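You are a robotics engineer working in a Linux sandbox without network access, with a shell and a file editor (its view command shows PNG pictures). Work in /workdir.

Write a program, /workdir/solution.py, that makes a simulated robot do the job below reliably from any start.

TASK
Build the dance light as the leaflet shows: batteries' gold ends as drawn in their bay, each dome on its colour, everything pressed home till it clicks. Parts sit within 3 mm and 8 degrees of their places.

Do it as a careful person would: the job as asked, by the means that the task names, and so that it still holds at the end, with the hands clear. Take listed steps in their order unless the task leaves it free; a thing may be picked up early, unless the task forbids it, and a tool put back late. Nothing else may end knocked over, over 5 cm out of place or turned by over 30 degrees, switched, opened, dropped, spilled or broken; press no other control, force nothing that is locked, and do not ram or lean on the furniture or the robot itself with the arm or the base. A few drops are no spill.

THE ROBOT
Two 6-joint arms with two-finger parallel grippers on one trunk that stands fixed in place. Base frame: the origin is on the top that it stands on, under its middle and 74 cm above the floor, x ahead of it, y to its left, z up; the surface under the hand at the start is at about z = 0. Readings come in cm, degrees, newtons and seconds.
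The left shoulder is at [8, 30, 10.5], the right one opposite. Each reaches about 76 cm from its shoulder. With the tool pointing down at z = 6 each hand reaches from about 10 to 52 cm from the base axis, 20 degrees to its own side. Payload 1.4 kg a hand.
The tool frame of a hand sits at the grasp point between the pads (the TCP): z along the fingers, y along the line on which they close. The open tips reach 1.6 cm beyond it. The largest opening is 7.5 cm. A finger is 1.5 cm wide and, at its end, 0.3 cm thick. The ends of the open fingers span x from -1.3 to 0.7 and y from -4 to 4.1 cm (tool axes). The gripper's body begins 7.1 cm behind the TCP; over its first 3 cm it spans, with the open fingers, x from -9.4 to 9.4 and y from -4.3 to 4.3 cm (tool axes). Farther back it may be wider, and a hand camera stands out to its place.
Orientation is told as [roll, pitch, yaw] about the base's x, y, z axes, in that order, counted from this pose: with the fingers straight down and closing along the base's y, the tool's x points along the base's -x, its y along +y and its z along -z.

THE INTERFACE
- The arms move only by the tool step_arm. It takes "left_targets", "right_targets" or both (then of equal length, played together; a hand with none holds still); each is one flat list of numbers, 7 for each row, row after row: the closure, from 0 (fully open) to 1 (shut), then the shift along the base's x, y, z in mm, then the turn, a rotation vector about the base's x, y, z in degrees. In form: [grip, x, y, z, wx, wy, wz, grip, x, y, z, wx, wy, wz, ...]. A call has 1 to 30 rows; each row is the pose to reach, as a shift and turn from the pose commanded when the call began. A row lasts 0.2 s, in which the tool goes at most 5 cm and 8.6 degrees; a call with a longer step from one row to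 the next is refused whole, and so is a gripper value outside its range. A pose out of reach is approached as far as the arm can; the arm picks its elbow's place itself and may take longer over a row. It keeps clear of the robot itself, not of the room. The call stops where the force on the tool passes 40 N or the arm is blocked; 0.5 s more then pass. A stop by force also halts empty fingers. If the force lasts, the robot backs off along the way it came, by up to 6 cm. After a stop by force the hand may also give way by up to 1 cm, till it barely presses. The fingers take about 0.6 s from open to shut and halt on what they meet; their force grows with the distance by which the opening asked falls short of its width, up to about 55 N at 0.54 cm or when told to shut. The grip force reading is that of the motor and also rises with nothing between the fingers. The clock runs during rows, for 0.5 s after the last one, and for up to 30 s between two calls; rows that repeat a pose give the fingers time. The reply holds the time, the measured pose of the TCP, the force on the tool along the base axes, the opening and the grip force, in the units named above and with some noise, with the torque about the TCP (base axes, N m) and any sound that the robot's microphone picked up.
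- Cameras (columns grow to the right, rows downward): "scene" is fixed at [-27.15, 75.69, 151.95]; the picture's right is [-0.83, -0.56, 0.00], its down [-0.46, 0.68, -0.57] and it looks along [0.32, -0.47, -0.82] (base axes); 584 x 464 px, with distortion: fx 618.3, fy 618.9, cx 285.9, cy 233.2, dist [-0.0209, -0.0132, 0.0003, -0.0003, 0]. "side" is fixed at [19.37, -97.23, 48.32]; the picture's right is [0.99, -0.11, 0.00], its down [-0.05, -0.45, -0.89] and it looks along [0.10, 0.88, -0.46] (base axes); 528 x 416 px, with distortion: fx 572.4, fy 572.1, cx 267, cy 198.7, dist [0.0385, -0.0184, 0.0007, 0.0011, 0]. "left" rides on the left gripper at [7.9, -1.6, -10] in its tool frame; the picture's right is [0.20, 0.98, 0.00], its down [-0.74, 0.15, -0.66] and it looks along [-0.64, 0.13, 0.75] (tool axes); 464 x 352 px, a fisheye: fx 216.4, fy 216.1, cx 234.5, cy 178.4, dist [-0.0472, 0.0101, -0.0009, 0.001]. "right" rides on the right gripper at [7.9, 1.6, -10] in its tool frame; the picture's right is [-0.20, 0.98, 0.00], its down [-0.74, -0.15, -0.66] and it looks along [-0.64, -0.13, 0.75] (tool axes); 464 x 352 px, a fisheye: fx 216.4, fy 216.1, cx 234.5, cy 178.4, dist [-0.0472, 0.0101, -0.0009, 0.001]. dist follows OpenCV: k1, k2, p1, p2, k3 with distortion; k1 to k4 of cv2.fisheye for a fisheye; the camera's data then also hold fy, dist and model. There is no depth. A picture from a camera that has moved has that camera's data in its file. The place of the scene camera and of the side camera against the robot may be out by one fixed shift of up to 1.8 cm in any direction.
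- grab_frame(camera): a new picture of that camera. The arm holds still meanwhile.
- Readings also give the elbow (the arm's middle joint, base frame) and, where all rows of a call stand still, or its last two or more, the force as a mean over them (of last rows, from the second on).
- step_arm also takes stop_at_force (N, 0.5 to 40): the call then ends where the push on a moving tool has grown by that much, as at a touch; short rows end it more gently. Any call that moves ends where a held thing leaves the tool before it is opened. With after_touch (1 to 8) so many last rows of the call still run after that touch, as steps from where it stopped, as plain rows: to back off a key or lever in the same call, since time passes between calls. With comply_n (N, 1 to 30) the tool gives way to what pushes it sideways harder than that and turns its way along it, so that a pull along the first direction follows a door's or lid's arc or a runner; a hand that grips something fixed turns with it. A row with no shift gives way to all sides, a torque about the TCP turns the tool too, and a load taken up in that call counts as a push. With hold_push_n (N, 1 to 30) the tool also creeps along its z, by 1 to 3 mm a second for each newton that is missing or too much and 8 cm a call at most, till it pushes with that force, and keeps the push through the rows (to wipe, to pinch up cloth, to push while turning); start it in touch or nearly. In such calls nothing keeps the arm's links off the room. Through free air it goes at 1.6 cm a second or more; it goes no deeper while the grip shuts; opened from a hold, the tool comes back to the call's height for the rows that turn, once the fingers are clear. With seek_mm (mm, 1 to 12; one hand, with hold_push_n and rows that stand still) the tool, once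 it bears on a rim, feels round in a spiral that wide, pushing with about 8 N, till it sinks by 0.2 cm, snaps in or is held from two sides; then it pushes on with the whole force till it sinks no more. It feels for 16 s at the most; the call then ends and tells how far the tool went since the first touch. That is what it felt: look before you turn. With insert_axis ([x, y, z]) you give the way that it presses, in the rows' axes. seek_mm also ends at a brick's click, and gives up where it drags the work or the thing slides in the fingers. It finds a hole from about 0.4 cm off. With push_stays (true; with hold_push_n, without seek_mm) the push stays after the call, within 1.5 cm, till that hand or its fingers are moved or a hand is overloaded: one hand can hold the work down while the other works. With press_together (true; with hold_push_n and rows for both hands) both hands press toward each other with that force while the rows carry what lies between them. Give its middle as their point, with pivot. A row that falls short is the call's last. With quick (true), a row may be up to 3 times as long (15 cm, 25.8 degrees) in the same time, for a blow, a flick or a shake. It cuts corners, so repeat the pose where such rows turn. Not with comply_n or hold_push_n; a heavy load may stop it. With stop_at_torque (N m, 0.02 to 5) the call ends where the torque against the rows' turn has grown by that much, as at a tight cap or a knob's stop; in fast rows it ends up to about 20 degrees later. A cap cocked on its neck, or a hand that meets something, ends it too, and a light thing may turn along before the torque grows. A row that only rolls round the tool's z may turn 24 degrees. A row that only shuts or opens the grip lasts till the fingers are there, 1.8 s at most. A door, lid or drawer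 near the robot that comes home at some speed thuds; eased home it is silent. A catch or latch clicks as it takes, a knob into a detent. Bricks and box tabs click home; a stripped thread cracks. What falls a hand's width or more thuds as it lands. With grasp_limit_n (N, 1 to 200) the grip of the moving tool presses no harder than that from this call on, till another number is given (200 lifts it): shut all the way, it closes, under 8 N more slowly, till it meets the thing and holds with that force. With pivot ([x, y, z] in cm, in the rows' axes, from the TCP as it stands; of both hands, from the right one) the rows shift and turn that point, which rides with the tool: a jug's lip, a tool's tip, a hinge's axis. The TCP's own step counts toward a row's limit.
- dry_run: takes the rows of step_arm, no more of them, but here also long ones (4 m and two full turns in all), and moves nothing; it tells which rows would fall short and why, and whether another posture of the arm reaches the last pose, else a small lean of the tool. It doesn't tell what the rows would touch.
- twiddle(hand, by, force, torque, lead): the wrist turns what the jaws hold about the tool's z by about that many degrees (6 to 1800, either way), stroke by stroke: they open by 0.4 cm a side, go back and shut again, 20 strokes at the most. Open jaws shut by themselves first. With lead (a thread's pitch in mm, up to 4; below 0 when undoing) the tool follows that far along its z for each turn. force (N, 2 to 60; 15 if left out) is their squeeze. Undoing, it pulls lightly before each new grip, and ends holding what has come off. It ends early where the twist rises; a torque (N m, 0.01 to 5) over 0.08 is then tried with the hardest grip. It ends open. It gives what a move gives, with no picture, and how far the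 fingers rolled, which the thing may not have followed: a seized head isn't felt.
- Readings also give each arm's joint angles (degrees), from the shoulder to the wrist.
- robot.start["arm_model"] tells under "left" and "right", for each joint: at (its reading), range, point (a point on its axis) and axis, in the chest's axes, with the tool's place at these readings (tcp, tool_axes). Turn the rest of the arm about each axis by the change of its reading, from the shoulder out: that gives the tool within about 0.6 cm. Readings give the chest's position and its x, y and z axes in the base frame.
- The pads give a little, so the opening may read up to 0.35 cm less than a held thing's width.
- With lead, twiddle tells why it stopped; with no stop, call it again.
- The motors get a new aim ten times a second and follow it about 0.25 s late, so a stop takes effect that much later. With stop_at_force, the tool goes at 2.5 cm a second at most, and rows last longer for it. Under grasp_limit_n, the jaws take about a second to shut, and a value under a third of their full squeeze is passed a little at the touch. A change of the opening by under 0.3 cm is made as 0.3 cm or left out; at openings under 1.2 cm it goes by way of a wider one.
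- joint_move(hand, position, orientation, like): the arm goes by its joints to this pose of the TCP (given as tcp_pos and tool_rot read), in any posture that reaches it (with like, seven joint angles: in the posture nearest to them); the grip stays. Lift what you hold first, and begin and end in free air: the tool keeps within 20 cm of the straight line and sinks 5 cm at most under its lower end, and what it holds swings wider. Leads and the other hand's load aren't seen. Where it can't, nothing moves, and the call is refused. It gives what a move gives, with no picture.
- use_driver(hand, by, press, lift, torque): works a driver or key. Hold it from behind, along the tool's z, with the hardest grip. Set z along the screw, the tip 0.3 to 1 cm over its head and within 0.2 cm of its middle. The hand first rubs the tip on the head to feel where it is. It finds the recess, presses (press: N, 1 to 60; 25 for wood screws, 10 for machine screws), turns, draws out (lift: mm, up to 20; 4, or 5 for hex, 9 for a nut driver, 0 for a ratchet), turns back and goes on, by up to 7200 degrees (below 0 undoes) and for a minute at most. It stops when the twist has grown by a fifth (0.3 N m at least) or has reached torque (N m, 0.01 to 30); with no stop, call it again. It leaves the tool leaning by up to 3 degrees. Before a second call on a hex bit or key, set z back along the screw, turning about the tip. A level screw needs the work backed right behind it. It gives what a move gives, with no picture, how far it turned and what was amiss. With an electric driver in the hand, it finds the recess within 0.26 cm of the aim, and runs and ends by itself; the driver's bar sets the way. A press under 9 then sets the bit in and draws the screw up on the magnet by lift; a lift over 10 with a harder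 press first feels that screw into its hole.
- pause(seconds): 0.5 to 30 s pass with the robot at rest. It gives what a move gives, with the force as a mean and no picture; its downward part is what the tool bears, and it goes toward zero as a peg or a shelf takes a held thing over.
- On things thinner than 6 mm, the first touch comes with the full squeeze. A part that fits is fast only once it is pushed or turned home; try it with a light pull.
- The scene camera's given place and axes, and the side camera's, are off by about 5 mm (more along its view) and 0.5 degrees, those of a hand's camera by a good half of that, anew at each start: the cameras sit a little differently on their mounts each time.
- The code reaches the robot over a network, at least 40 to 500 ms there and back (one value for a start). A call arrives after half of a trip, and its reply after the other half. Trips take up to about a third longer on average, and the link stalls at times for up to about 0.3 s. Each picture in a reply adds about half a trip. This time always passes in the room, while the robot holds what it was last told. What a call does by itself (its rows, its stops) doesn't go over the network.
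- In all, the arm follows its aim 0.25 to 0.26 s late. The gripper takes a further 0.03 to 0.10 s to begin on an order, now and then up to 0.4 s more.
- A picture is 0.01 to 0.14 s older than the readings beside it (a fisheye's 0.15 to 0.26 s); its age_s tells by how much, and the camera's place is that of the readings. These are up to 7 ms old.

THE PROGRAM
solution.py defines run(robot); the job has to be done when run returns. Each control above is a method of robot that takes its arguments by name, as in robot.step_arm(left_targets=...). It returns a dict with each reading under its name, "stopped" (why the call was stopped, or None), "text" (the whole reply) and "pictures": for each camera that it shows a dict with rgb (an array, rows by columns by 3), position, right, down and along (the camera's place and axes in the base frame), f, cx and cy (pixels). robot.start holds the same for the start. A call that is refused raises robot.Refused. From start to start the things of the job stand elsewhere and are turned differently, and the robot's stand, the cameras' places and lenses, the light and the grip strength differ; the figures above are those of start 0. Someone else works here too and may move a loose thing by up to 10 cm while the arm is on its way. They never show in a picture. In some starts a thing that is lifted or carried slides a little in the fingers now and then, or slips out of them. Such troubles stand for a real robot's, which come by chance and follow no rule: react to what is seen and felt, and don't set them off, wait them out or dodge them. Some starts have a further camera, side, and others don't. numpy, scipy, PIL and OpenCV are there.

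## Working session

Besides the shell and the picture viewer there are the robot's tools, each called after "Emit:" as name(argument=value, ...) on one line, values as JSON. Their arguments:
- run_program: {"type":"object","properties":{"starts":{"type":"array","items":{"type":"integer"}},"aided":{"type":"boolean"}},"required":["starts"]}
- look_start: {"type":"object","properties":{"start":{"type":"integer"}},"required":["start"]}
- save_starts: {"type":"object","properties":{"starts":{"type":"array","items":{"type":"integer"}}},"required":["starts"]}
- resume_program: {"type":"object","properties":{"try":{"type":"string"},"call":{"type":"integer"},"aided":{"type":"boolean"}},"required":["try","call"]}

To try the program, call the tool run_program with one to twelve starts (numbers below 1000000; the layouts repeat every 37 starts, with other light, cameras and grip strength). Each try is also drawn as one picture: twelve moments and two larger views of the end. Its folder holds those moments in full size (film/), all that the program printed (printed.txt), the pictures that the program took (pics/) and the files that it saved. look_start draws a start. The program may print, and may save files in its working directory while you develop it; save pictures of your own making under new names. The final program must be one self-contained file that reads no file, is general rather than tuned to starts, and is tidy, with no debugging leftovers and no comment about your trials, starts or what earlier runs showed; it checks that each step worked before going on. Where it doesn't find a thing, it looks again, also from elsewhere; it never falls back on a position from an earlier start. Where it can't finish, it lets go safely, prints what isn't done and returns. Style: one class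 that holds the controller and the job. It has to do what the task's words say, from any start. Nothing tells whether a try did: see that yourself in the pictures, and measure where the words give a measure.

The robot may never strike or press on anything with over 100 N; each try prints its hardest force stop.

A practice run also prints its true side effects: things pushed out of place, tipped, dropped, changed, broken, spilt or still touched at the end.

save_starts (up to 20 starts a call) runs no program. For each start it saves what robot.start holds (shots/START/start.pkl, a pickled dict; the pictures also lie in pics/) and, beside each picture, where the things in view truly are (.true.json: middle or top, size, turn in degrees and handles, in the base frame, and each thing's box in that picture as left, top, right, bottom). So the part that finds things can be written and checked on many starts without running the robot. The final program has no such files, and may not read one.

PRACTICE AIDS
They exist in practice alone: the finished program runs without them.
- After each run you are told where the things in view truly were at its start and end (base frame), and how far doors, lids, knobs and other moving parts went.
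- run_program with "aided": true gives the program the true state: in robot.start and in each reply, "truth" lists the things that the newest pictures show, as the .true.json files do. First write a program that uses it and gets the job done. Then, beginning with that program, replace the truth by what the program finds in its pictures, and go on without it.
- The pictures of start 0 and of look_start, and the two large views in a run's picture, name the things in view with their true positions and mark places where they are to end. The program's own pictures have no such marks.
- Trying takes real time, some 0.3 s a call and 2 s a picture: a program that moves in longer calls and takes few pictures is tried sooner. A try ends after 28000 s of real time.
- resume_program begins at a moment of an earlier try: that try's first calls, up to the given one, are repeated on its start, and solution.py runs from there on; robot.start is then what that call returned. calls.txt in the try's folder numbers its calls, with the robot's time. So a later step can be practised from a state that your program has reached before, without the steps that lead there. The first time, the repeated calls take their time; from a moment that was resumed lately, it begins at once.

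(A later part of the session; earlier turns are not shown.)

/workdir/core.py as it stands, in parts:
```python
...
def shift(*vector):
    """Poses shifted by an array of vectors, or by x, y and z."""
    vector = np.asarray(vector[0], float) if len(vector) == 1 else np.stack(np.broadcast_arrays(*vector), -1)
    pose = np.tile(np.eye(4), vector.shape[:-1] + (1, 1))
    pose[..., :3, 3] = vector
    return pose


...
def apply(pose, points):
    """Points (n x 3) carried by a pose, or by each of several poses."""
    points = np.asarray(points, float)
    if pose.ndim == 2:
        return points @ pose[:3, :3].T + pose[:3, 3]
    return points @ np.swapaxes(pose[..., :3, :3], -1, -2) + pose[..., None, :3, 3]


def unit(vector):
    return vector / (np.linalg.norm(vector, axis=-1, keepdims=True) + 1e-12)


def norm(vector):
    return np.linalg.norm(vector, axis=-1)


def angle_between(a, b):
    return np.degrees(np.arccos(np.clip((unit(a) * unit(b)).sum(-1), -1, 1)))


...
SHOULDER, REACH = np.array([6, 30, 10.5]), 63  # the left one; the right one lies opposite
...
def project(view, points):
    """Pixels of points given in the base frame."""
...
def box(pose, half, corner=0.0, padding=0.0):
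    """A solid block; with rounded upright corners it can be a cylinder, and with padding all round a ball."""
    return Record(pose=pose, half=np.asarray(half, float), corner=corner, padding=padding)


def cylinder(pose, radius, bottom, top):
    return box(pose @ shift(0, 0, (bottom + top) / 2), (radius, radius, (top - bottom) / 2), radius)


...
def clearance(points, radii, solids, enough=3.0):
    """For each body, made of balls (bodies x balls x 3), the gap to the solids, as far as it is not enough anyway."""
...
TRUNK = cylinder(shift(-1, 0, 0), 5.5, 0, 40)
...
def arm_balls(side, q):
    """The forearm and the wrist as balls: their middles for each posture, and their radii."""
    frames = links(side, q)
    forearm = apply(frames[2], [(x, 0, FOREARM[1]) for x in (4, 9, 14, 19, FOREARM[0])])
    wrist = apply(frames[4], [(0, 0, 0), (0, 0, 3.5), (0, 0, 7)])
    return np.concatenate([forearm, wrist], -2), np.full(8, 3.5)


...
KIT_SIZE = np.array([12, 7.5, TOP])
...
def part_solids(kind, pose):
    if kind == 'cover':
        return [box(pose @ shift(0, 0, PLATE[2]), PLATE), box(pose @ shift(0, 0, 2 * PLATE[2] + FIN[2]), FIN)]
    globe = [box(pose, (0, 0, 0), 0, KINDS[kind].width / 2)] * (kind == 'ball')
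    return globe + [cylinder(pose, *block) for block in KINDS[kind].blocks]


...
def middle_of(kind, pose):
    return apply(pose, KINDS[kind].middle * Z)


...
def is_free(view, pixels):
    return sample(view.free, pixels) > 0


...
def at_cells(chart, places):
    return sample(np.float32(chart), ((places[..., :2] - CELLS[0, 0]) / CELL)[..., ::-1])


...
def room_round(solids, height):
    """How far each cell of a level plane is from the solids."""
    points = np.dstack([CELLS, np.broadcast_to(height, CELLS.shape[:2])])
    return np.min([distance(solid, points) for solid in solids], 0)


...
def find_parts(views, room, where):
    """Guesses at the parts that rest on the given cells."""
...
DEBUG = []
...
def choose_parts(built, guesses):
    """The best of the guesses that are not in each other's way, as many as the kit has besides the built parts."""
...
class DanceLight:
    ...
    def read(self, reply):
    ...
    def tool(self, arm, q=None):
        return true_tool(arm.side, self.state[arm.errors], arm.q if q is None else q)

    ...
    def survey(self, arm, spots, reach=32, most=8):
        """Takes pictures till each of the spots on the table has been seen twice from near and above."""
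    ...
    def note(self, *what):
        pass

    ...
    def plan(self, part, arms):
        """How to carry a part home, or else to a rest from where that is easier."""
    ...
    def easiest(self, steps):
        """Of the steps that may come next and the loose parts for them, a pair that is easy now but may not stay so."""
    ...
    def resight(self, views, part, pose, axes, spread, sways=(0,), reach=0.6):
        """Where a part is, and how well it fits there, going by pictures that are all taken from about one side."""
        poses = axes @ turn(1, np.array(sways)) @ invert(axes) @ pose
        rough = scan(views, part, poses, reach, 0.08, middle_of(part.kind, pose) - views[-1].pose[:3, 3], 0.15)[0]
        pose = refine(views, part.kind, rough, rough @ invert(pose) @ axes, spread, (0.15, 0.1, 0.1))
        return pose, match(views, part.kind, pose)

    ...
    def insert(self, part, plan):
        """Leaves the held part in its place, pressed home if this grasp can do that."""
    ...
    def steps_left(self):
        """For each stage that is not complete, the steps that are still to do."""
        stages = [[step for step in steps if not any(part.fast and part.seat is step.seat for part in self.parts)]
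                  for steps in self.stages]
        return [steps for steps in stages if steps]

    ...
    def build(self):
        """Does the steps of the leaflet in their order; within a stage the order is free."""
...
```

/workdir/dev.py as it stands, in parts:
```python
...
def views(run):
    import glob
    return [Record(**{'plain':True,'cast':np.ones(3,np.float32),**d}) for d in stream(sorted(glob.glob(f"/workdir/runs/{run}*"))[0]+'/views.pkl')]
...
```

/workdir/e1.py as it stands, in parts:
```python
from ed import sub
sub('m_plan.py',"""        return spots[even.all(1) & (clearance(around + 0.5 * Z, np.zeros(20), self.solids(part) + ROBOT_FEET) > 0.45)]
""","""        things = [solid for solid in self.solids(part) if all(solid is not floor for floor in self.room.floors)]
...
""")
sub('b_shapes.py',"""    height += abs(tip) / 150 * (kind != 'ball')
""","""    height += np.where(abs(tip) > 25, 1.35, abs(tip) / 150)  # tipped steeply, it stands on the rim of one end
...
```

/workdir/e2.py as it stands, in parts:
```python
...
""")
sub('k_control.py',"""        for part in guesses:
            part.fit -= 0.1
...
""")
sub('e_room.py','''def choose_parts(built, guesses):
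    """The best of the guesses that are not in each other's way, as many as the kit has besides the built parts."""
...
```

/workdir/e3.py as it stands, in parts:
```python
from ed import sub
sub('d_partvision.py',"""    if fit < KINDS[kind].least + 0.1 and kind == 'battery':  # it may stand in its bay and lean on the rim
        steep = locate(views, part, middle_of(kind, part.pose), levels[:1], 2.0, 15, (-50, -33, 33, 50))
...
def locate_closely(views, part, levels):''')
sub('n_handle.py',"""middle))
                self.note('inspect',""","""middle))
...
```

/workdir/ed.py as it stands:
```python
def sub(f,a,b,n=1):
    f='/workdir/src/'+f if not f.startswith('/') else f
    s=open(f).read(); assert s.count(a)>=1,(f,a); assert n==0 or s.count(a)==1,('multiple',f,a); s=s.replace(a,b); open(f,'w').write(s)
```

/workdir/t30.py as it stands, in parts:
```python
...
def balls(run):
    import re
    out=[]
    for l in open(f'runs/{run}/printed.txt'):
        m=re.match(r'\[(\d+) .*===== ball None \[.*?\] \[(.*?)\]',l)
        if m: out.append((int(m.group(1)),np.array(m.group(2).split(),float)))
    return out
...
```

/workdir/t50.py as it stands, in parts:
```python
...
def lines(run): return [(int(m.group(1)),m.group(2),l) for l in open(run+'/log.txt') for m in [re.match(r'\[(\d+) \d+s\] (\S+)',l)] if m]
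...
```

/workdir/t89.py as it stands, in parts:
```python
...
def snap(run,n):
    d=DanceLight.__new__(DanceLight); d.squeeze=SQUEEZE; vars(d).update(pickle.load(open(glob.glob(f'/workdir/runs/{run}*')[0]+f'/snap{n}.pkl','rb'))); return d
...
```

View /workdir/v/a.png

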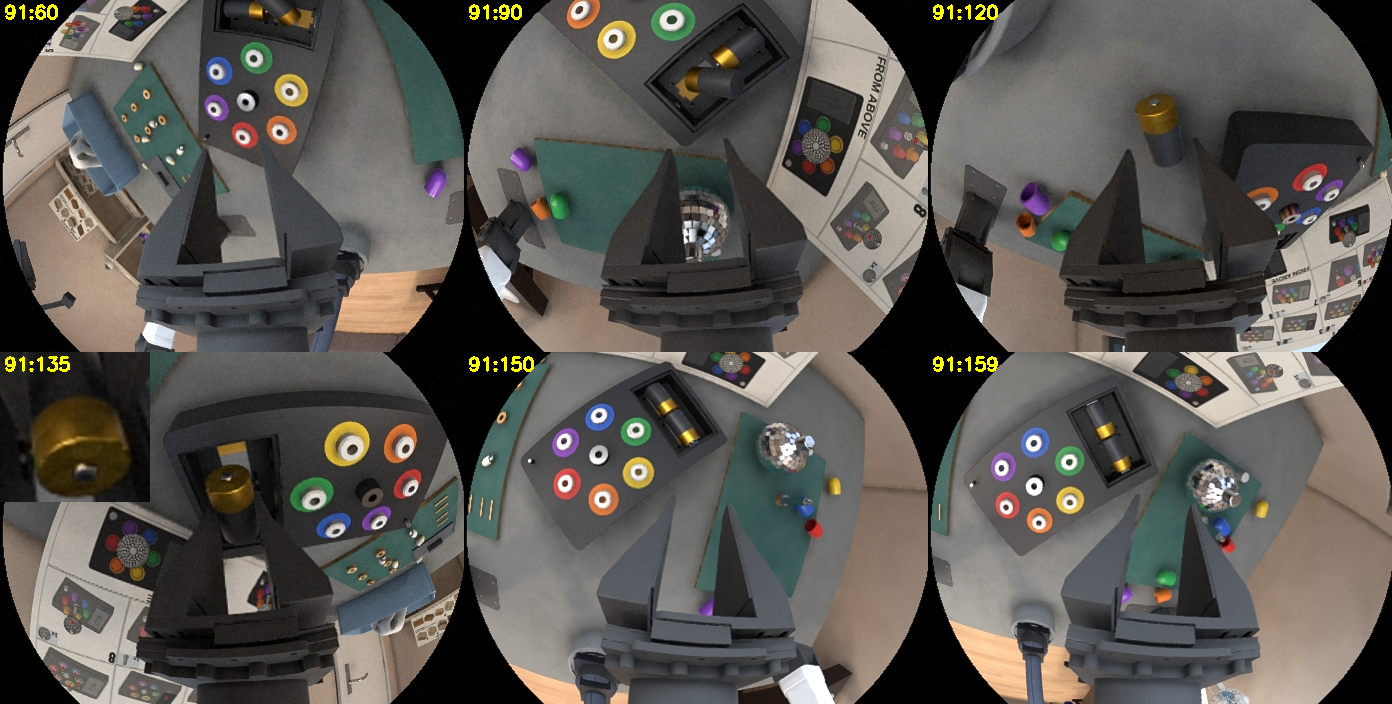

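```bash
cd /workdir; cat > final.py <<'E'
"""solution.py = core without notes"""
import ast,re,collections
exec(open('/workdir/build.py').read())
text=open('/workdir/core.py').read(); lines=text.split('\n'); kill=set()
for n in ast.walk(ast.parse(text)):
    s=lines[n.lineno-1].strip() if hasattr(n,'lineno') else ''
    if isinstance(n,(ast.Expr,ast.Assign)) and s.startswith(('self.note(','DEBUG')): kill|=set(range(n.lineno,n.end_lineno+1))
    if isinstance(n,ast.FunctionDef) and n.name=='note': kill|=set(range(n.lineno-1,n.end_lineno+1))
out='\n'.join(l for k,l in enumerate(lines,1) if k not in kill)
open('/workdir/solution.py','w').write(out); tree=ast.parse(out)
words=collections.Counter(re.findall(r'[A-Za-z_]\w*',out))
for n in ast.walk(tree):
    if isinstance(n,ast.FunctionDef):
        if words[n.name]<2 and n.name not in('run','__init__'): print('unused def',n.name)
        st={x.id for x in ast.walk(n) if isinstance(x,ast.Name) and isinstance(x.ctx,ast.Store)}|{a.arg for a in n.args.args}
        ld={x.id for x in ast.walk(n) if isinstance(x,ast.Name) and isinstance(x.ctx,ast.Load)}|{x.target.id for x in ast.walk(n) if isinstance(x,ast.AugAssign) and isinstance(x.target,ast.Name)}
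        if st-ld-{'_'}: print('unused in',n.name,st-ld-{'_'})
    if isinstance(n,(ast.Import,ast.ImportFrom)):
        for a in n.names:
            if words[a.asname or a.name]<2: print('unused import',a.name)
for n in tree.body:
    if isinstance(n,ast.Assign):
        for x in ast.walk(n):
            if isinstance(x,ast.Name) and isinstance(x.ctx,ast.Store) and words[x.id]<2: print('unused const',x.id)
at=collections.Counter(x.attr for x in ast.walk(tree) if isinstance(x,ast.Attribute) and isinstance(x.ctx,ast.Load))
print('attrs never read',{x.attr for x in ast.walk(tree) if isinstance(x,ast.Attribute) and isinstance(x.ctx,ast.Store) and not at[x.attr]})
print('record keys never read',{k.arg for x in ast.walk(tree) if isinstance(x,ast.Call) and getattr(x.func,'id','')=='Record' for k in x.keywords if k.arg and not at[k.arg]})
print(len(out.split('\n')),'lines; longest',max(map(len,out.split('\n'))),'; over 130:',[k for k,l in enumerate(out.split('\n'),1) if len(l)>130])
print([l.strip()[:90] for l in out.split('\n') if re.search(r'note|DEBUG|open\(|pickle|truth|trial|start \d',l)])
E
python3 final.py; cat src/a_geometry.py
```

```text
unused in lead {'self'}
unused in resight {'self'}
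unused in is_held {'self'}
unused in see_held {'fit'}
unused in holding_at {'self'}
attrs never read {'force'}
record keys never read {'hull'}
2274 lines; longest 137 ; over 130: [293, 1032, 1207, 1433, 1650, 1662, 1721, 1929]
[]
"""Builds the dance light: batteries, cover, bulbs, domes, knob, spindle and mirror ball.

Lengths are in cm, angles in degrees, poses are 4 x 4 matrices in the robot's base frame.
The pose of a part has its z along the part's axis, pointing up once the part is built in.
"""
import re
from functools import lru_cache
from types import SimpleNamespace as Record

import cv2
import numpy as np
from scipy.ndimage import gaussian_filter1d
from scipy.optimize import least_squares
from scipy.spatial.transform import Rotation

# ---------------------------------------------------------------- poses

X, Y, Z = np.eye(3)


def turn(axis, degrees):
    """Poses turned about the x (0), y (1) or z (2) axis."""
    angle = np.radians(degrees)
    pose = np.zeros(np.shape(angle) + (4, 4))
    i, j = (axis + 1) % 3, (axis + 2) % 3
    pose[..., axis, axis] = pose[..., 3, 3] = 1
    pose[..., i, i] = pose[..., j, j] = np.cos(angle)
    pose[..., j, i] = np.sin(angle)
    pose[..., i, j] = -np.sin(angle)
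    return pose


def shift(*vector):
    """Poses shifted by an array of vectors, or by x, y and z."""
    vector = np.asarray(vector[0], float) if len(vector) == 1 else np.stack(np.broadcast_arrays(*vector), -1)
    pose = np.tile(np.eye(4), vector.shape[:-1] + (1, 1))
    pose[..., :3, 3] = vector
    return pose


def twist(six):
    """The pose given by a shift and a rotation vector."""
    pose = shift(six[:3])
    pose[:3, :3] = cv2.Rodrigues(np.radians(np.asarray(six[3:6], float)))[0]
    return pose


def untwist(pose):
    """Shift and rotation vector of poses."""
    return np.concatenate([pose[..., :3, 3], Rotation.from_matrix(pose[..., :3, :3]).as_rotvec(degrees=True)], -1)


def invert(pose):
    result = np.zeros_like(pose)
    result[..., :3, :3] = np.swapaxes(pose[..., :3, :3], -1, -2)
    result[..., :3, 3] = -np.einsum('...ji,...j->...i', pose[..., :3, :3], pose[..., :3, 3])
    result[..., 3, 3] = 1
    return result


def apply(pose, points):
    """Points (n x 3) carried by a pose, or by each of several poses."""
    points = np.asarray(points, float)
    if pose.ndim == 2:
        return points @ pose[:3, :3].T + pose[:3, 3]
    return points @ np.swapaxes(pose[..., :3, :3], -1, -2) + pose[..., None, :3, 3]


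def unit(vector):
    return vector / (np.linalg.norm(vector, axis=-1, keepdims=True) + 1e-12)


def norm(vector):
    return np.linalg.norm(vector, axis=-1)


def angle_between(a, b):
    return np.degrees(np.arccos(np.clip((unit(a) * unit(b)).sum(-1), -1, 1)))


def heading(vector):
    return np.degrees(np.arctan2(vector[..., 1], vector[..., 0]))


def wrap(degrees):
    return (degrees + 180) % 360 - 180


def frame(origin, z, near_x=None):
    """The pose at origin with the given z axis, its x axis as near to near_x as may be."""
    z = unit(np.asarray(z, float))
    if near_x is None:
        near_x = X if abs(z[2]) > 0.7 else Z
    y = unit(np.cross(z, near_x))
    pose = shift(origin)
    pose[:3, :3] = np.c_[np.cross(y, z), y, z]
    return pose


def between(start, end, shares):
    """Poses on the straight way from start to end."""
    shares = np.asarray(shares, float)[:, None]
    poses = shift(start[:3, 3] + shares * (end[:3, 3] - start[:3, 3]))
    spin = Rotation.from_matrix(end[:3, :3] @ start[:3, :3].T).as_rotvec()
    poses[:, :3, :3] = Rotation.from_rotvec(shares * spin).as_matrix() @ start[:3, :3]
    return poses


def combinations(*values):
    return [grid.ravel() for grid in np.meshgrid(*values, indexing='ij')]


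def circle(radius, height, count):
    angle = np.linspace(0, 2 * np.pi, count, endpoint=False)
    return np.c_[radius * np.cos(angle), radius * np.sin(angle), np.full(count, height)]


# ---------------------------------------------------------------- the arms

LIMITS = np.array([[-148, 173], [-88, 118], [2, 175], [-88, 88], [2, 178], [-118, 118]], float)
SHOULDER, REACH = np.array([6, 30, 10.5]), 63  # the left one; the right one lies opposite
UPPER_ARM, FOREARM, WRIST, TCP = 26.4, (24.5, 6.0), 7.4, (4.4, 16.63)
FRICTION = np.array([0.22, 0.55, 0.6, 0.5, 0.42, 0.4])  # how far a joint trails its command
BACKLASH = np.array([0.15, 0.035, 0.0, 0.0, 0.06, 0.04])  # how far a link trails its motor
STIFFNESS = np.array([80, 80, 80, 10, 10, 10])  # N m per radian
MOST_WIND_UP = 19
LINK_MASSES = (1.5, 1.0, 0.45, 0.35, 0.7)
PARKED = np.array([-15, -15, 70, 70, 90, 0], float)
DOWN = np.diag([-1.0, 1, -1, 1])


def links(side, q):
    """The frames of the six joints and of the tool; side is 1 for the left arm and -1 for the right."""
    q = np.asarray(q, float)
    frames = [shift(SHOULDER * [1, side, 1]) @ turn(2, -side * q[..., 0])]
    for step in (shift(2, 0, 0) @ turn(1, q[..., 1]),
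                 shift(0, 0, UPPER_ARM) @ turn(1, q[..., 2] - 90),
                 shift(FOREARM[0], 0, FOREARM[1]) @ turn(1, q[..., 3]),
                 shift(WRIST, 0, 0) @ turn(2, side * (q[..., 4] - 90)),
                 turn(0, -side * q[..., 5]),
                 shift(TCP[1], 0, -TCP[0]) @ turn(1, 90)):
        frames.append(frames[-1] @ step)
    return frames


def joint_axes(side, frames):
    """Points on the joints' axes and their directions."""
    columns = ((2, -side), (1, 1), (1, 1), (1, 1), (2, side), (0, -side))
    return (np.stack([f[..., :3, 3] for f in frames[:6]], -2),
            np.stack([sign * f[..., :3, k] for f, (k, sign) in zip(frames, columns)], -2))


def solve_joints(side, tool):
    """Joint angles that bring the tool to the given poses; nan where the arm is too short."""
    wrist = (tool @ [-TCP[0], 0, -TCP[1], 1])[..., :3] - SHOULDER * [1, side, 1]
    azimuth = heading(wrist)
    hand = turn(2, -azimuth) @ tool @ turn(1, -90)
    pitch = np.arctan2(-hand[..., 2, 0], hand[..., 0, 0])
    out = np.hypot(wrist[..., 0], wrist[..., 1]) - 2 - WRIST * np.cos(pitch)
    up = wrist[..., 2] + WRIST * np.sin(pitch)
    a, b, d = UPPER_ARM, np.hypot(*FOREARM), np.hypot(out, up)
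    with np.errstate(invalid='ignore'):
        shoulder = np.degrees(np.arctan2(out, up) - np.arccos((a * a + d * d - b * b) / (2 * a * d)))
        elbow = 180 + np.degrees(np.arctan2(FOREARM[1], FOREARM[0]) - np.arccos((a * a + b * b - d * d) / (2 * a * b)))
    return np.stack([-side * azimuth, shoulder, elbow, wrap(np.degrees(pitch) - shoulder - elbow + 90),
                     90 + side * np.degrees(np.arcsin(np.clip(hand[..., 1, 0], -1, 1))),
                     -side * np.degrees(np.arctan2(-hand[..., 1, 2], hand[..., 1, 1]))], -1)


def droop(side, q):
    """How far the arm's own weight turns each link beyond its motor."""
    frames = links(side, q)
    points, axes = joint_axes(side, frames)
    centres = [(points[..., k, :] + points[..., k + 1, :]) / 2 for k in (1, 2, 3)]
    centres += [points[..., 4, :], (frames[6] @ [-TCP[0], 0, -10, 1])[..., :3]]
    torque = np.zeros(np.shape(q))
    for k, (centre, mass) in enumerate(zip(centres, LINK_MASSES)):
        moment = (np.cross((centre[..., None, :] - points) / 100, -9.81 * mass * Z) * axes).sum(-1)
        torque[..., :k + 2] += moment[..., :k + 2]
    return 0.07 * torque + np.array([0, 0, 0, 0.12, 0.15, 0]) * np.tanh(torque / 0.1)


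def wind_up(side, q, point, force):
    """How far the joints' commands have to lie beyond a posture for the hand to bear down on a point."""
    pivots, axes = joint_axes(side, links(side, q))
    return np.degrees(np.cross(axes, (point - pivots) / 100) @ (-force * Z) / STIFFNESS)


def joint_margin(q):
    """How far postures are from the joints' ends and from the stretched elbow; -99 if out of reach."""
    low, high = LIMITS.T + [[0, 0, 18, 0, 12, 0], [0, 0, -3, 0, -12, 0]]
    return np.nan_to_num(np.minimum(q - low, high - q).min(-1), nan=-99)


# ---------------------------------------------------------------- cameras

def project(view, points):
    """Pixels of points given in the base frame."""
    local = (np.asarray(points) - view.pose[:3, 3]) @ view.pose[:3, :3]
    radius = np.hypot(local[..., 0], local[..., 1]) + 1e-12
    angle = np.arctan2(radius, local[..., 2])
    scale = angle * np.polyval(view.lens, angle * angle) / radius
    return local[..., :2] * scale[..., None] * view.focal + view.centre


def rays(view, pixels):
    """Unit rays of pixels, in the base frame."""
    plane = (np.asarray(pixels, float) - view.centre) / view.focal
    radius = norm(plane) + 1e-12
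    angle = radius
    for _ in range(6):
        angle = radius / np.polyval(view.lens, angle * angle)
    local = np.concatenate([plane * (np.sin(angle) / radius)[..., None], np.cos(angle)[..., None]], -1)
    return local @ view.pose[:3, :3].T


def on_level(view, pixels, height):
    """Where the pixels' rays meet a level plane."""
    ray = rays(view, pixels)
    return view.pose[:3, 3] + ray * ((height - view.pose[2, 3]) / np.minimum(ray[..., 2], -1e-3))[..., None]


def sample(image, pixels):
    """The image's values at pixels that need not be whole."""
    pixels = np.asarray(pixels, np.float32)
    if not pixels.size:
        return np.zeros(pixels.shape[:-1] + image.shape[2:], image.dtype)
    grid = pixels.reshape(-1, pixels.shape[-2] if pixels.ndim > 2 else 1, 2)
    values = cv2.remap(image, grid, None, cv2.INTER_LINEAR, borderMode=cv2.BORDER_CONSTANT)
    return values.reshape(pixels.shape[:-1] + image.shape[2:])


def moved(view, pose):
    """The same picture with its camera put at another pose."""
    return Record(**{**vars(view), 'pose': pose})
```

```bash
cd /workdir; cat src/c_kitvision.py
```

```text
# ---------------------------------------------------------------- seeing the base

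def camera_pose(picture):
    pose = shift(picture['position'])
    u, _, v = np.linalg.svd(np.c_[picture['right'], picture['down'], picture['along']])
    pose[:3, :3] = u @ v
    return pose


def make_view(picture):
    """A picture with its lens told as a polynomial in the ray's angle; `free` marks the pixels that show the room."""
    dist, rgb = picture['dist'], np.ascontiguousarray(picture['rgb'])
    free = np.zeros(rgb.shape[:2], np.uint8)
    free[3:-3, 3:-3] = 1
    if picture['model'] == 'fisheye':
        lens = np.r_[dist[::-1], 1]
        rows, columns = np.indices(free.shape)
        free[np.hypot(columns - free.shape[1] / 2, rows - free.shape[0] / 2) > 0.475 * free.shape[1]] = 0
    else:
        angle = np.linspace(0.01, 0.6, 40)
        flat = np.tan(angle)
        lens = np.polyfit(angle ** 2, flat * np.polyval([dist[4], dist[1], dist[0], 1], flat ** 2) / angle, 3)
    return Record(rgb=rgb, field=free, free=free, lens=lens, pose=camera_pose(picture), plain=True,
                  focal=np.array([picture['f'], picture['fy']]), centre=np.array([picture['cx'], picture['cy']]))


def blank_out(view, points, grow=3):
    """Marks the outline of the points as hidden."""
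    hull = cv2.convexHull(np.round(project(view, points)).astype(np.int32))
    cv2.fillConvexPoly(view.free, hull, 0)
    cv2.polylines(view.free, [hull], True, 0, 2 * grow + 1)


def mask_hand(view, width, grow=3):
    """The picture with the pixels marked that the gripper may hide."""
    masked = Record(**{**vars(view), 'free': view.field.copy()})
    for sign in (1, -1):
        blank_out(masked, apply(view.tool, finger_points(width, sign)), grow)
    blank_out(masked, apply(view.tool, np.stack(combinations((-10, 1), (-4.6, 0, 4.6), (-7, -10)), 1)))
    return masked


def is_free(view, pixels):
    return sample(view.free, pixels) > 0


def table_greys(view):
    """The tints that the camera gives to the grey table in front of the robot."""
    pixels = project(view, np.stack(combinations(np.arange(10, 45, 3), np.arange(-30, 31, 3), [0]), 1))
    colours = sample(view.rgb, pixels)[is_free(view, pixels)] + 1.0
    tints = colours / colours.mean(1, keepdims=True)
    return tints[(np.abs(tints - 1) < [0.18, 0.06, 0.18]).all(1) & (colours.mean(1) > 55)]


def balanced(view):
    """The picture without its grain and the camera's colour cast."""
    return cv2.GaussianBlur(view.rgb, (0, 0), 0.8).astype(np.float32) / view.cast


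def colour_masks(view, least=0.5):
    """The pixels that have each of the six colours."""
    hsv = cv2.cvtColor(balanced(view) / 255, cv2.COLOR_RGB2HSV)
    hue, saturation, value = np.moveaxis(hsv, -1, 0)
    return {colour: ((hue - low) % 360 < (high - low) % 360) & (value > 0.2) & (view.free > 0)
            & (saturation > {'orange': 0.6, 'yellow': 0.5}.get(colour, least)) for colour, (low, high) in HUES.items()}


def blobs(view, mask, height):
    """Patches of a mask, each with its place on a level plane and the area that it turns to the camera."""
    found = []
    for contour in cv2.findContours(mask.astype(np.uint8), cv2.RETR_EXTERNAL, cv2.CHAIN_APPROX_NONE)[0]:
        hull = cv2.convexHull(contour)
        moments = cv2.moments(hull)
        if moments['m00'] > 6:
            pixel = np.array([moments['m10'], moments['m01']]) / moments['m00']
            place = on_level(view, pixel, height)
            scale = view.focal[0] / norm(place - view.pose[:3, 3])
            found.append(Record(pixel=pixel, place=place, area=moments['m00'] / scale ** 2, hull=hull[:, 0]))
    return found


def find_kit(view, domed):
    """The rough pose of the base from the ring of colours, and the pixels of the discs that were matched."""
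    spots = [[blob for blob in blobs(view, mask, TOP + 1.4 * (colour in domed)) if 2 < blob.area < 22]
             for colour, mask in colour_masks(view).items()]
    best = (3.0, None, None)
    for i, j in zip(*np.triu_indices(6, 1)):
        for a in spots[i]:
            for b in spots[j]:
                span, ideal = b.place - a.place, SOCKETS[j] - SOCKETS[i]
                scale = norm(span) / norm(ideal)
                if not 0.75 < scale < 1.3:
                    continue
                spin = turn(2, heading(span) - heading(ideal))
                places = a.place + scale * apply(spin, SOCKETS - SOCKETS[i])
                matches, score = {}, 0
                for k, candidates in enumerate(spots):
                    misses = [norm((blob.place - places[k])[:2]) for blob in candidates]
                    if misses and min(misses) < 1.5:
                        matches[k] = candidates[int(np.argmin(misses))].pixel
                        score += 1 - 0.3 * min(misses)
                if score > best[0]:
                    best = (score, shift(*places.mean(0)[:2], 0) @ spin @ shift(-HUB[0], 0, 0), matches)
    return best[1:]


def find_edges(image, pixels, normals, reach):
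    """Where along each normal the image falls most steeply, and how steeply."""
    steps = np.arange(-reach - 1, reach + 1.01, 0.25)
    profile = sample(image, pixels[:, None] + steps[:, None] * normals[:, None])
    fall = -4 * gaussian_filter1d(profile, 3, axis=1, order=1, mode='nearest')
    peak = fall[:, 4:-4].argmax(1) + 4
    before, top, after = (fall[np.arange(len(peak)), peak + k] for k in (-1, 0, 1))
    return steps[peak] + 0.25 * np.clip((before - after) / (2 * (before - 2 * top + after) - 1e-9), -1, 1), top


def about_hub(six):
    return shift(HUB) @ twist(six) @ shift(-HUB)


def align_to_spots(view, kit, matches, domed):
    """The camera's pose in the base's own axes that puts the matched colours where they are seen."""
    start = invert(kit) @ view.pose
    points = np.array([SOCKETS[k] + 1.4 * Z * (list(HUES)[k] in domed) for k in matches])
    pixels = np.array(list(matches.values()))

    def misfit(six):
        return np.r_[(project(moved(view, about_hub(six) @ start), points) - pixels).ravel() / 1.5, six[:3], six[3:] / 3]
    return about_hub(least_squares(misfit, np.zeros(6), loss='soft_l1').x) @ start


def fit_discs(view, camera, solids):
    """Refines the camera's pose in the base's own axes on the rims of the coloured discs.

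    Gives the pose and its covariance, or None where too little of the rims is found.
    """
    outward = np.tile(circle(1, 0, 48), (6, 1))
    points = np.repeat(SOCKETS, 48, 0) + DISC_RADIUS * outward
    seen = ~hidden(moved(view, camera), points, solids) & is_free(view, project(moved(view, camera), points))
    points, outward = points[seen], outward[seen]
    if len(points) < 40:
        return None
    rgb = view.rgb.astype(np.float32)
    chroma = rgb.max(2) - rgb.min(2)
    for reach in (6, 3, 2):
        here = moved(view, camera)
        pixels = project(here, points)
        tangent = project(here, points + 0.01 * np.cross(Z, outward)) - pixels
        normals = unit(tangent[:, ::-1] * [1, -1])
        across = 100 * ((project(here, points + 0.01 * outward) - pixels) * normals).sum(1)
        normals *= np.sign(across)[:, None]
        offsets, strength = find_edges(chroma, pixels, normals, reach)
        good = (strength > 8) & (np.abs(across) > 3)
        edges = (pixels + offsets[:, None] * normals)[good]

        def misfit(x):
            rims = project(moved(view, about_hub(x) @ camera), points[good])
            return np.r_[(((rims - edges) * normals[good]).sum(1) + x[6]) / 0.2, x[:3], x[3:6] / 3, x[6]]
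        fit = least_squares(misfit, np.zeros(7), loss='cauchy')
        camera = about_hub(fit.x) @ camera
    fitting = (np.abs(fit.fun[:-7]) < 3).sum()
    if fitting < max(35, 0.55 * (np.abs(across) > 3).sum()):
        return None
    return camera, 4 * np.linalg.inv(fit.jac.T @ fit.jac)[:6, :6]


# ---------------------------------------------------------------- where the hands truly are

# What is unknown about an arm: the zeros of its joints, the place and tilt of its foot, and its camera's seat.
ARM_SPREAD = np.r_[1, 1, 1, 2.5, 2.5, 2.5, 0.7, 0.7, 0.7, 0.7, 0.7, 0.3, 0.3, 0.3, 0.3, 0.3, 0.3]
ARM_NOISE = np.array([0.04, 0.04, 0.04, 0.12, 0.12, 0.12])


def foot(side, errors):
    return shift(6, 30 * side, 0) @ twist(np.r_[errors[6:11], 0]) @ shift(-6, -30 * side, 0)


def true_tool(side, errors, q):
    """Where the tool is at given joint readings."""
    return foot(side, errors) @ links(side, q + errors[:6] + droop(side, q))[6]


def readings_for(side, errors, tool):
    """The joint readings at which the tool is truly at the given poses."""
    q = solve_joints(side, invert(foot(side, errors)) @ tool) - errors[:6]
    return q - droop(side, q)


def kit_pose(three):
    return shift(three[0], three[1], 0) @ turn(2, three[2]) @ shift(-HUB[0], 0, 0)


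def jacobian(function, x, step=1e-3):
    value = function(x)
    return np.stack([(function(x + step * e) - value) / step for e in np.eye(len(x))], 1)
```

```bash
cd /workdir; awk 'length>126{print FNR": "$0}' solution.py
```

```text
293: ROBOT_FEET += [foot for y in (30, -30) for foot in (box(shift(6, y, 0), (4.2, 10.8, 6.2)), cylinder(shift(6, y, 0), 6.1, 0, 14.3))]
311:         finger += [(edge, y, z) for y in np.linspace(inner, width / 2 + thickness, 2 + int((stroke / 2 + thickness) / spacing))]
762:         marks = np.linspace(0, run[-1], int(np.clip(run[-1] / spacing, 8, 70 if kind == 'ball' else 110)), endpoint=False) + 0.03
924:     marks = edge_match(view, rim, unit(outer - inner)) + (look_at(view, 'glitter', inner) - look_at(view, 'glitter', outer)) / 2
1032:     return (30 * np.maximum(away[..., 2], 0) / norm(away) ** 2) ** 3 * is_free(view, project(view, points) if pixels is None else pixels)
1203:                 guesses = [part for part in guesses if part.fit > -0.2 and at_cells(space, middle_of(part.kind, part.pose)) > 0.1]
1207:                         space = np.minimum(space, room_round(part_solids(part.kind, part.pose), middle_of(part.kind, part.pose)[2]))
1394:                                         orientation=Rotation.from_matrix((tool @ DOWN)[:3, :3]).as_euler('xyz', True).tolist()))
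1433:         return np.min([clearance(apply(frames[6], balls[:, :3]), balls[:, 3], solids), clearance(*arm_balls(arm.side, q), [TRUNK]),
1650:             views += self.survey(arm, spots[(spots[:, 1] * arm.side > -3) & (far > 7) & (far < REACH)], reach, int(8200 / reach ** 2))
1662:         if self.surveys > 1 and sum(part.fit > 0 for part in choose_parts(built, guesses)) + len(built) < sum(map(len, self.stages)):
1721:                 ease -= 1.5 * np.exp(-(norm((tools[able] - failure)[:, :3].reshape(-1, 12) * np.tile([4, 4, 4, 0.6], 3))) ** 2 / 2)
1740:             return holds if starts is None else np.where(starts[key][1][:, None, None] > starts[key][1].max() - 12, holds, np.nan)
1761:         even = (ground(self.room.floors, around) == spots[:, 2:]) & (at_cells(mean_over(self.room.open, (9, 9)), around) > 0.7)
1929:             cost = 2 * np.abs(angle_between(sights, Z) - 78) - 90 * np.abs(unit(sights) @ self.tool(arm)[:3, 1]) + 2 * norm(sights)
```

```bash
cd /workdir; cat > e4.py <<'E'
from ed import sub
sub('b_shapes.py',"""ROBOT_FEET += [foot for y in (30, -30) for foot in (box(shift(6, y, 0), (4.2, 10.8, 6.2)), cylinder(shift(6, y, 0), 6.1, 0, 14.3))]
""","""ROBOT_FEET += [solid for y in (30, -30)
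               for solid in (box(shift(6, y, 0), (4.2, 10.8, 6.2)), cylinder(shift(6, y, 0), 6.1, 0, 14.3))]
""")
sub('d_partvision.py',"""        marks = np.linspace(0, run[-1], int(np.clip(run[-1] / spacing, 8, 70 if kind == 'ball' else 110)), endpoint=False) + 0.03
""","""        count = int(np.clip(run[-1] / spacing, 8, 70 if kind == 'ball' else 110))
        marks = np.linspace(0, run[-1], count, endpoint=False) + 0.03
""")
sub('e_room.py',"""    return (30 * np.maximum(away[..., 2], 0) / norm(away) ** 2) ** 3 * is_free(view, project(view, points) if pixels is None else pixels)
""","""    seen = is_free(view, project(view, points) if pixels is None else pixels)
    return (30 * np.maximum(away[..., 2], 0) / norm(away) ** 2) ** 3 * seen
""")
sub('e_room.py',"""                guesses = [part for part in guesses if part.fit > -0.2 and at_cells(space, middle_of(part.kind, part.pose)) > 0.1]
""","""                guesses = [part for part in guesses
                           if part.fit > -0.2 and at_cells(space, middle_of(part.kind, part.pose)) > 0.1]
""")
sub('e_room.py',"""                        space = np.minimum(space, room_round(part_solids(part.kind, part.pose), middle_of(part.kind, part.pose)[2]))
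""","""                        height = middle_of(part.kind, part.pose)[2]
                        space = np.minimum(space, room_round(part_solids(part.kind, part.pose), height))
""")
sub('k_control.py',"""        return np.min([clearance(apply(frames[6], balls[:, :3]), balls[:, 3], solids), clearance(*arm_balls(arm.side, q), [TRUNK]),
""","""        return np.min([clearance(apply(frames[6], balls[:, :3]), balls[:, 3], solids),
                       clearance(*arm_balls(arm.side, q), [TRUNK]),
""")
sub('k_control.py',"""            views += self.survey(arm, spots[(spots[:, 1] * arm.side > -3) & (far > 7) & (far < REACH)], reach, int(8200 / reach ** 2))
""","""            mine = (spots[:, 1] * arm.side > -3) & (far > 7) & (far < REACH)
            views += self.survey(arm, spots[mine], reach, int(8200 / reach ** 2))
""")
sub('k_control.py',"""        if self.surveys > 1 and sum(part.fit > 0 for part in choose_parts(built, guesses)) + len(built) < sum(map(len, self.stages)):
""","""        found = len(built) + sum(part.fit > 0 for part in choose_parts(built, guesses))
        if self.surveys > 1 and found < sum(map(len, self.stages)):
""")
sub('m_plan.py',"""                ease -= 1.5 * np.exp(-(norm((tools[able] - failure)[:, :3].reshape(-1, 12) * np.tile([4, 4, 4, 0.6], 3))) ** 2 / 2)
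""","""                unlike = norm((tools[able] - failure)[:, :3].reshape(-1, 12) * np.tile([4, 4, 4, 0.6], 3))
                ease -= 1.5 * np.exp(-unlike ** 2 / 2)
""")
sub('m_plan.py',"""            return holds if starts is None else np.where(starts[key][1][:, None, None] > starts[key][1].max() - 12, holds, np.nan)
""","""            if starts is None:
                return holds
            return np.where(starts[key][1][:, None, None] > starts[key][1].max() - 12, holds, np.nan)
""")
sub('n_handle.py',"""            cost = 2 * np.abs(angle_between(sights, Z) - 78) - 90 * np.abs(unit(sights) @ self.tool(arm)[:3, 1]) + 2 * norm(sights)
""","""            sideways = np.abs(unit(sights) @ self.tool(arm)[:3, 1])
            cost = 2 * np.abs(angle_between(sights, Z) - 78) - 90 * sideways + 2 * norm(sights)
""")
sub('c_kitvision.py',", hull=hull[:, 0]))","))")
E
python3 e4.py; python3 - <<'E'
s=open('/workdir/final.py').read()
s=s.replace("open('/workdir/solution.py','w')","""for a,b in (("            arm.force = np.array(reply[arm.name + '_ft_force'])\\n",""),("pose, fit = self.resight(views, part, before,","pose, _ = self.resight(views, part, before,")):
    assert out.count(a)==1; out=out.replace(a,b)
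open('/workdir/solution.py','w')""")
open('/workdir/final.py','w').write(s)
E
python3 final.py; diff <(cat core.py) solution.py | grep '^>' ; export OMP_NUM_THREADS=1; python3 t97.py | cut -c1-120; python3 - <<'E'
import sys; sys.path.insert(0,'/workdir')
from t89 import *
import re
run='042_start94'; d=snap(run,sorted(int(re.search(r'snap(\d+)',f).group(1)) for f in glob.glob(f'/workdir/runs/{run}/snap*'))[0])
V=[v for v in views(run) if 45<v.call<125]; covered = room_round([box(d.kit, KIT_SIZE)], 1) < 0
g=find_parts(V,d.room,~covered); print(len(choose_parts([],g)))
d.unseen=[]; d.failures=[shift(20,20,3)]; steps=DanceLight.steps_left(d)[0]; s,p=d.easiest(steps); p.seat=s.seat; print(d.plan(p,d.arms).score)
E
grep -n '#' solution.py | grep -v '# ---' | cut -c1-170 | tail -42
```

```text
unused in lead {'self'}
unused in resight {'self'}
unused in is_held {'self'}
unused in holding_at {'self'}
attrs never read set()
record keys never read set()
2285 lines; longest 128 ; over 130: []
[]
>         pose, _ = self.resight(views, part, before, tool @ shift(part.pinch), [0.1, 0.1, 0.1, 0.7, 1.5, 0.7], sways)
042_start79 325 2 [0.8 4. ] 0.17 0.24 0.01 [-9.47  2.93  2.  ] [-0.28  0.96  0.  ] 2.4
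042_start79 233 3 [0.8] 0.18 0.26 0.18 [-7.65 -2.5   2.05] [-0.52 -0.85  0.  ] 2.6
042_start79 233 3 [0.8 4. ] 0.27 0.42 0.15 [-9.42  3.09  2.3 ] [-0.12  0.91 -0.41] 4.2
042_start91 300 4 [0.8 4. ] 0.19 0.27 0.17 [-9.09  2.02  2.11] [-0.85  0.53 -0.  ] 5.6
042_start91 453 3 [0.8 4. ] 0.31 0.31 0.16 [-8.66  2.93  2.13] [-1.   -0.09  0.  ] 3.6
   plan right 2.9 2.6 True [ 0.19 -0.19 -0.96] False
18
9.647944226365178
362:# What is known of each kind of part:
363:#   pieces  the profiles (radius, height) of its convex pieces
364:#   blocks  the cylinders (radius, bottom, top) that enclose it
365:#   coat    how it looks at some heights; None stands for its own colour
366:#   least   how well it has to fit the pictures to count as found
367:#   middle  the height of its middle, width its thickness there
368:#   stands  its own heights when it is found upright, below zero if on its head
369:#   foot    the height at which it may be stood on the table, if at all
370:#   grip    where to hold it: the width there, the heights, and the hand's least and most lean
371:#   nose    the height of the end that has to find the hole
372:#   clear   how high over its seat it is clear of the base, rim how high it stays if it misses its hole
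373:#   catch   how far off it still finds its hole
402:BALL_LYING = 3.78  # the height of its middle where the ball lies on its globe
403:NIP, NIP_WIDTH = 1.25, 7.2  # the globe is too big for the fingers, but their tips can nip it short of its middle
465:    if kind in ('battery', 'bulb', 'dome', 'knob'):  # end to end, for a part that lies along something
478:    height += np.where(abs(tip) > 25, 1.35, abs(tip) / 150)  # tipped steeply, it stands on the rim of one end
668:# What is unknown about an arm: the zeros of its joints, the place and tilt of its foot, and its camera's seat.
769:            if kind == 'ball' and index > 2:  # the flat ends of its stub and its socket show against the ball too
781:    if kind == 'bulb' and lens[2] < 0:  # its underside is dark metal, so the white ends at the near rim
1132:    wall = foot[0, 3] + np.clip(CELLS[rows, 0, 0].max(initial=0) - foot[0, 3], 15, 21)  # the leaflet leans toward it
1193:    # What to look for: kinds, colour, a map of where they may be, its least peak, how many peaks, and how far off.
1249:HOVER = 2.5  # how high over a part the hand begins to move straight
1250:RELEASE_GAP = 0.7  # how much wider than a part the fingers are opened to let it go
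1252:FLEX = 0.016  # how far the hand seems to sink for each newton that it presses with
1253:SQUEEZE, MOST_SQUEEZE = 0.25, 1.0  # how far the fingers may have to push their way in, as a rule and at need
1254:RELAY_COST, GOOD_ENOUGH = 2.5, 6.5  # what putting a part down on its way costs, and the score at which no plan needs that
1255:ATTEMPTS, PATIENCE = 14, 12000  # how often a step is tried, and for how many seconds the job
1256:# The way of the cover's low corner: how far it is from its place, its height, the share of the tilt, and the yaw.
1261:# Till the room has been seen, the hands stay high and no farther ahead than they are at the start.
1305:        self.unseen = []  # where a holder may be hidden under its part
1311:        self.state = np.zeros(37)  # the errors of both arms, then x, y and yaw of the base
1314:        self.mistakes = []  # the parts that a closer look did not bear out
1315:        self.failures = []  # the poses of the tool at which taking or pressing a part went wrong
1370:        self.read(self.robot.pause(seconds=0.5))  # a picture shows the past, so the arm has to have been at rest
1409:        rows = 12 if turns.sum() > 90 else 20  # beyond a quarter turn, a step counts for more than it truly turns
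1550:        q = q[(joint_margin(q) > 5) & (q[:, 1] > -38)][:250]  # an arm that leans far back hangs otherwise in its gears
1721:            if goal is not None:  # the part will not sit in the fingers quite as planned
1801:        if part.kind == 'bulb' and 0.14 < abs(part.pose[2, 2]) < 0.97:  # it is too small for its tilt to be seen well
1890:        elif 0 < arm.width - plan.grip.width - plan.grip.play[1] < 0.5:  # the fingertips also hold what the part lies on
2004:        swings = part.kind == 'ball'  # it is held so far from its nose that a touch may turn it in the fingers
2011:        # How likely it is that the hole is at each place and depth, and that this grasp can make the part click, or cannot.
2220:            except Exception as setback:  # also a refused call, or a picture that makes no sense
```

```bash
cd /workdir; cp solution.py final_044.py; rm -rf src_044; cp -r src src_044; python3 -c "import solution; print('ok')"
```

```text
ok
```

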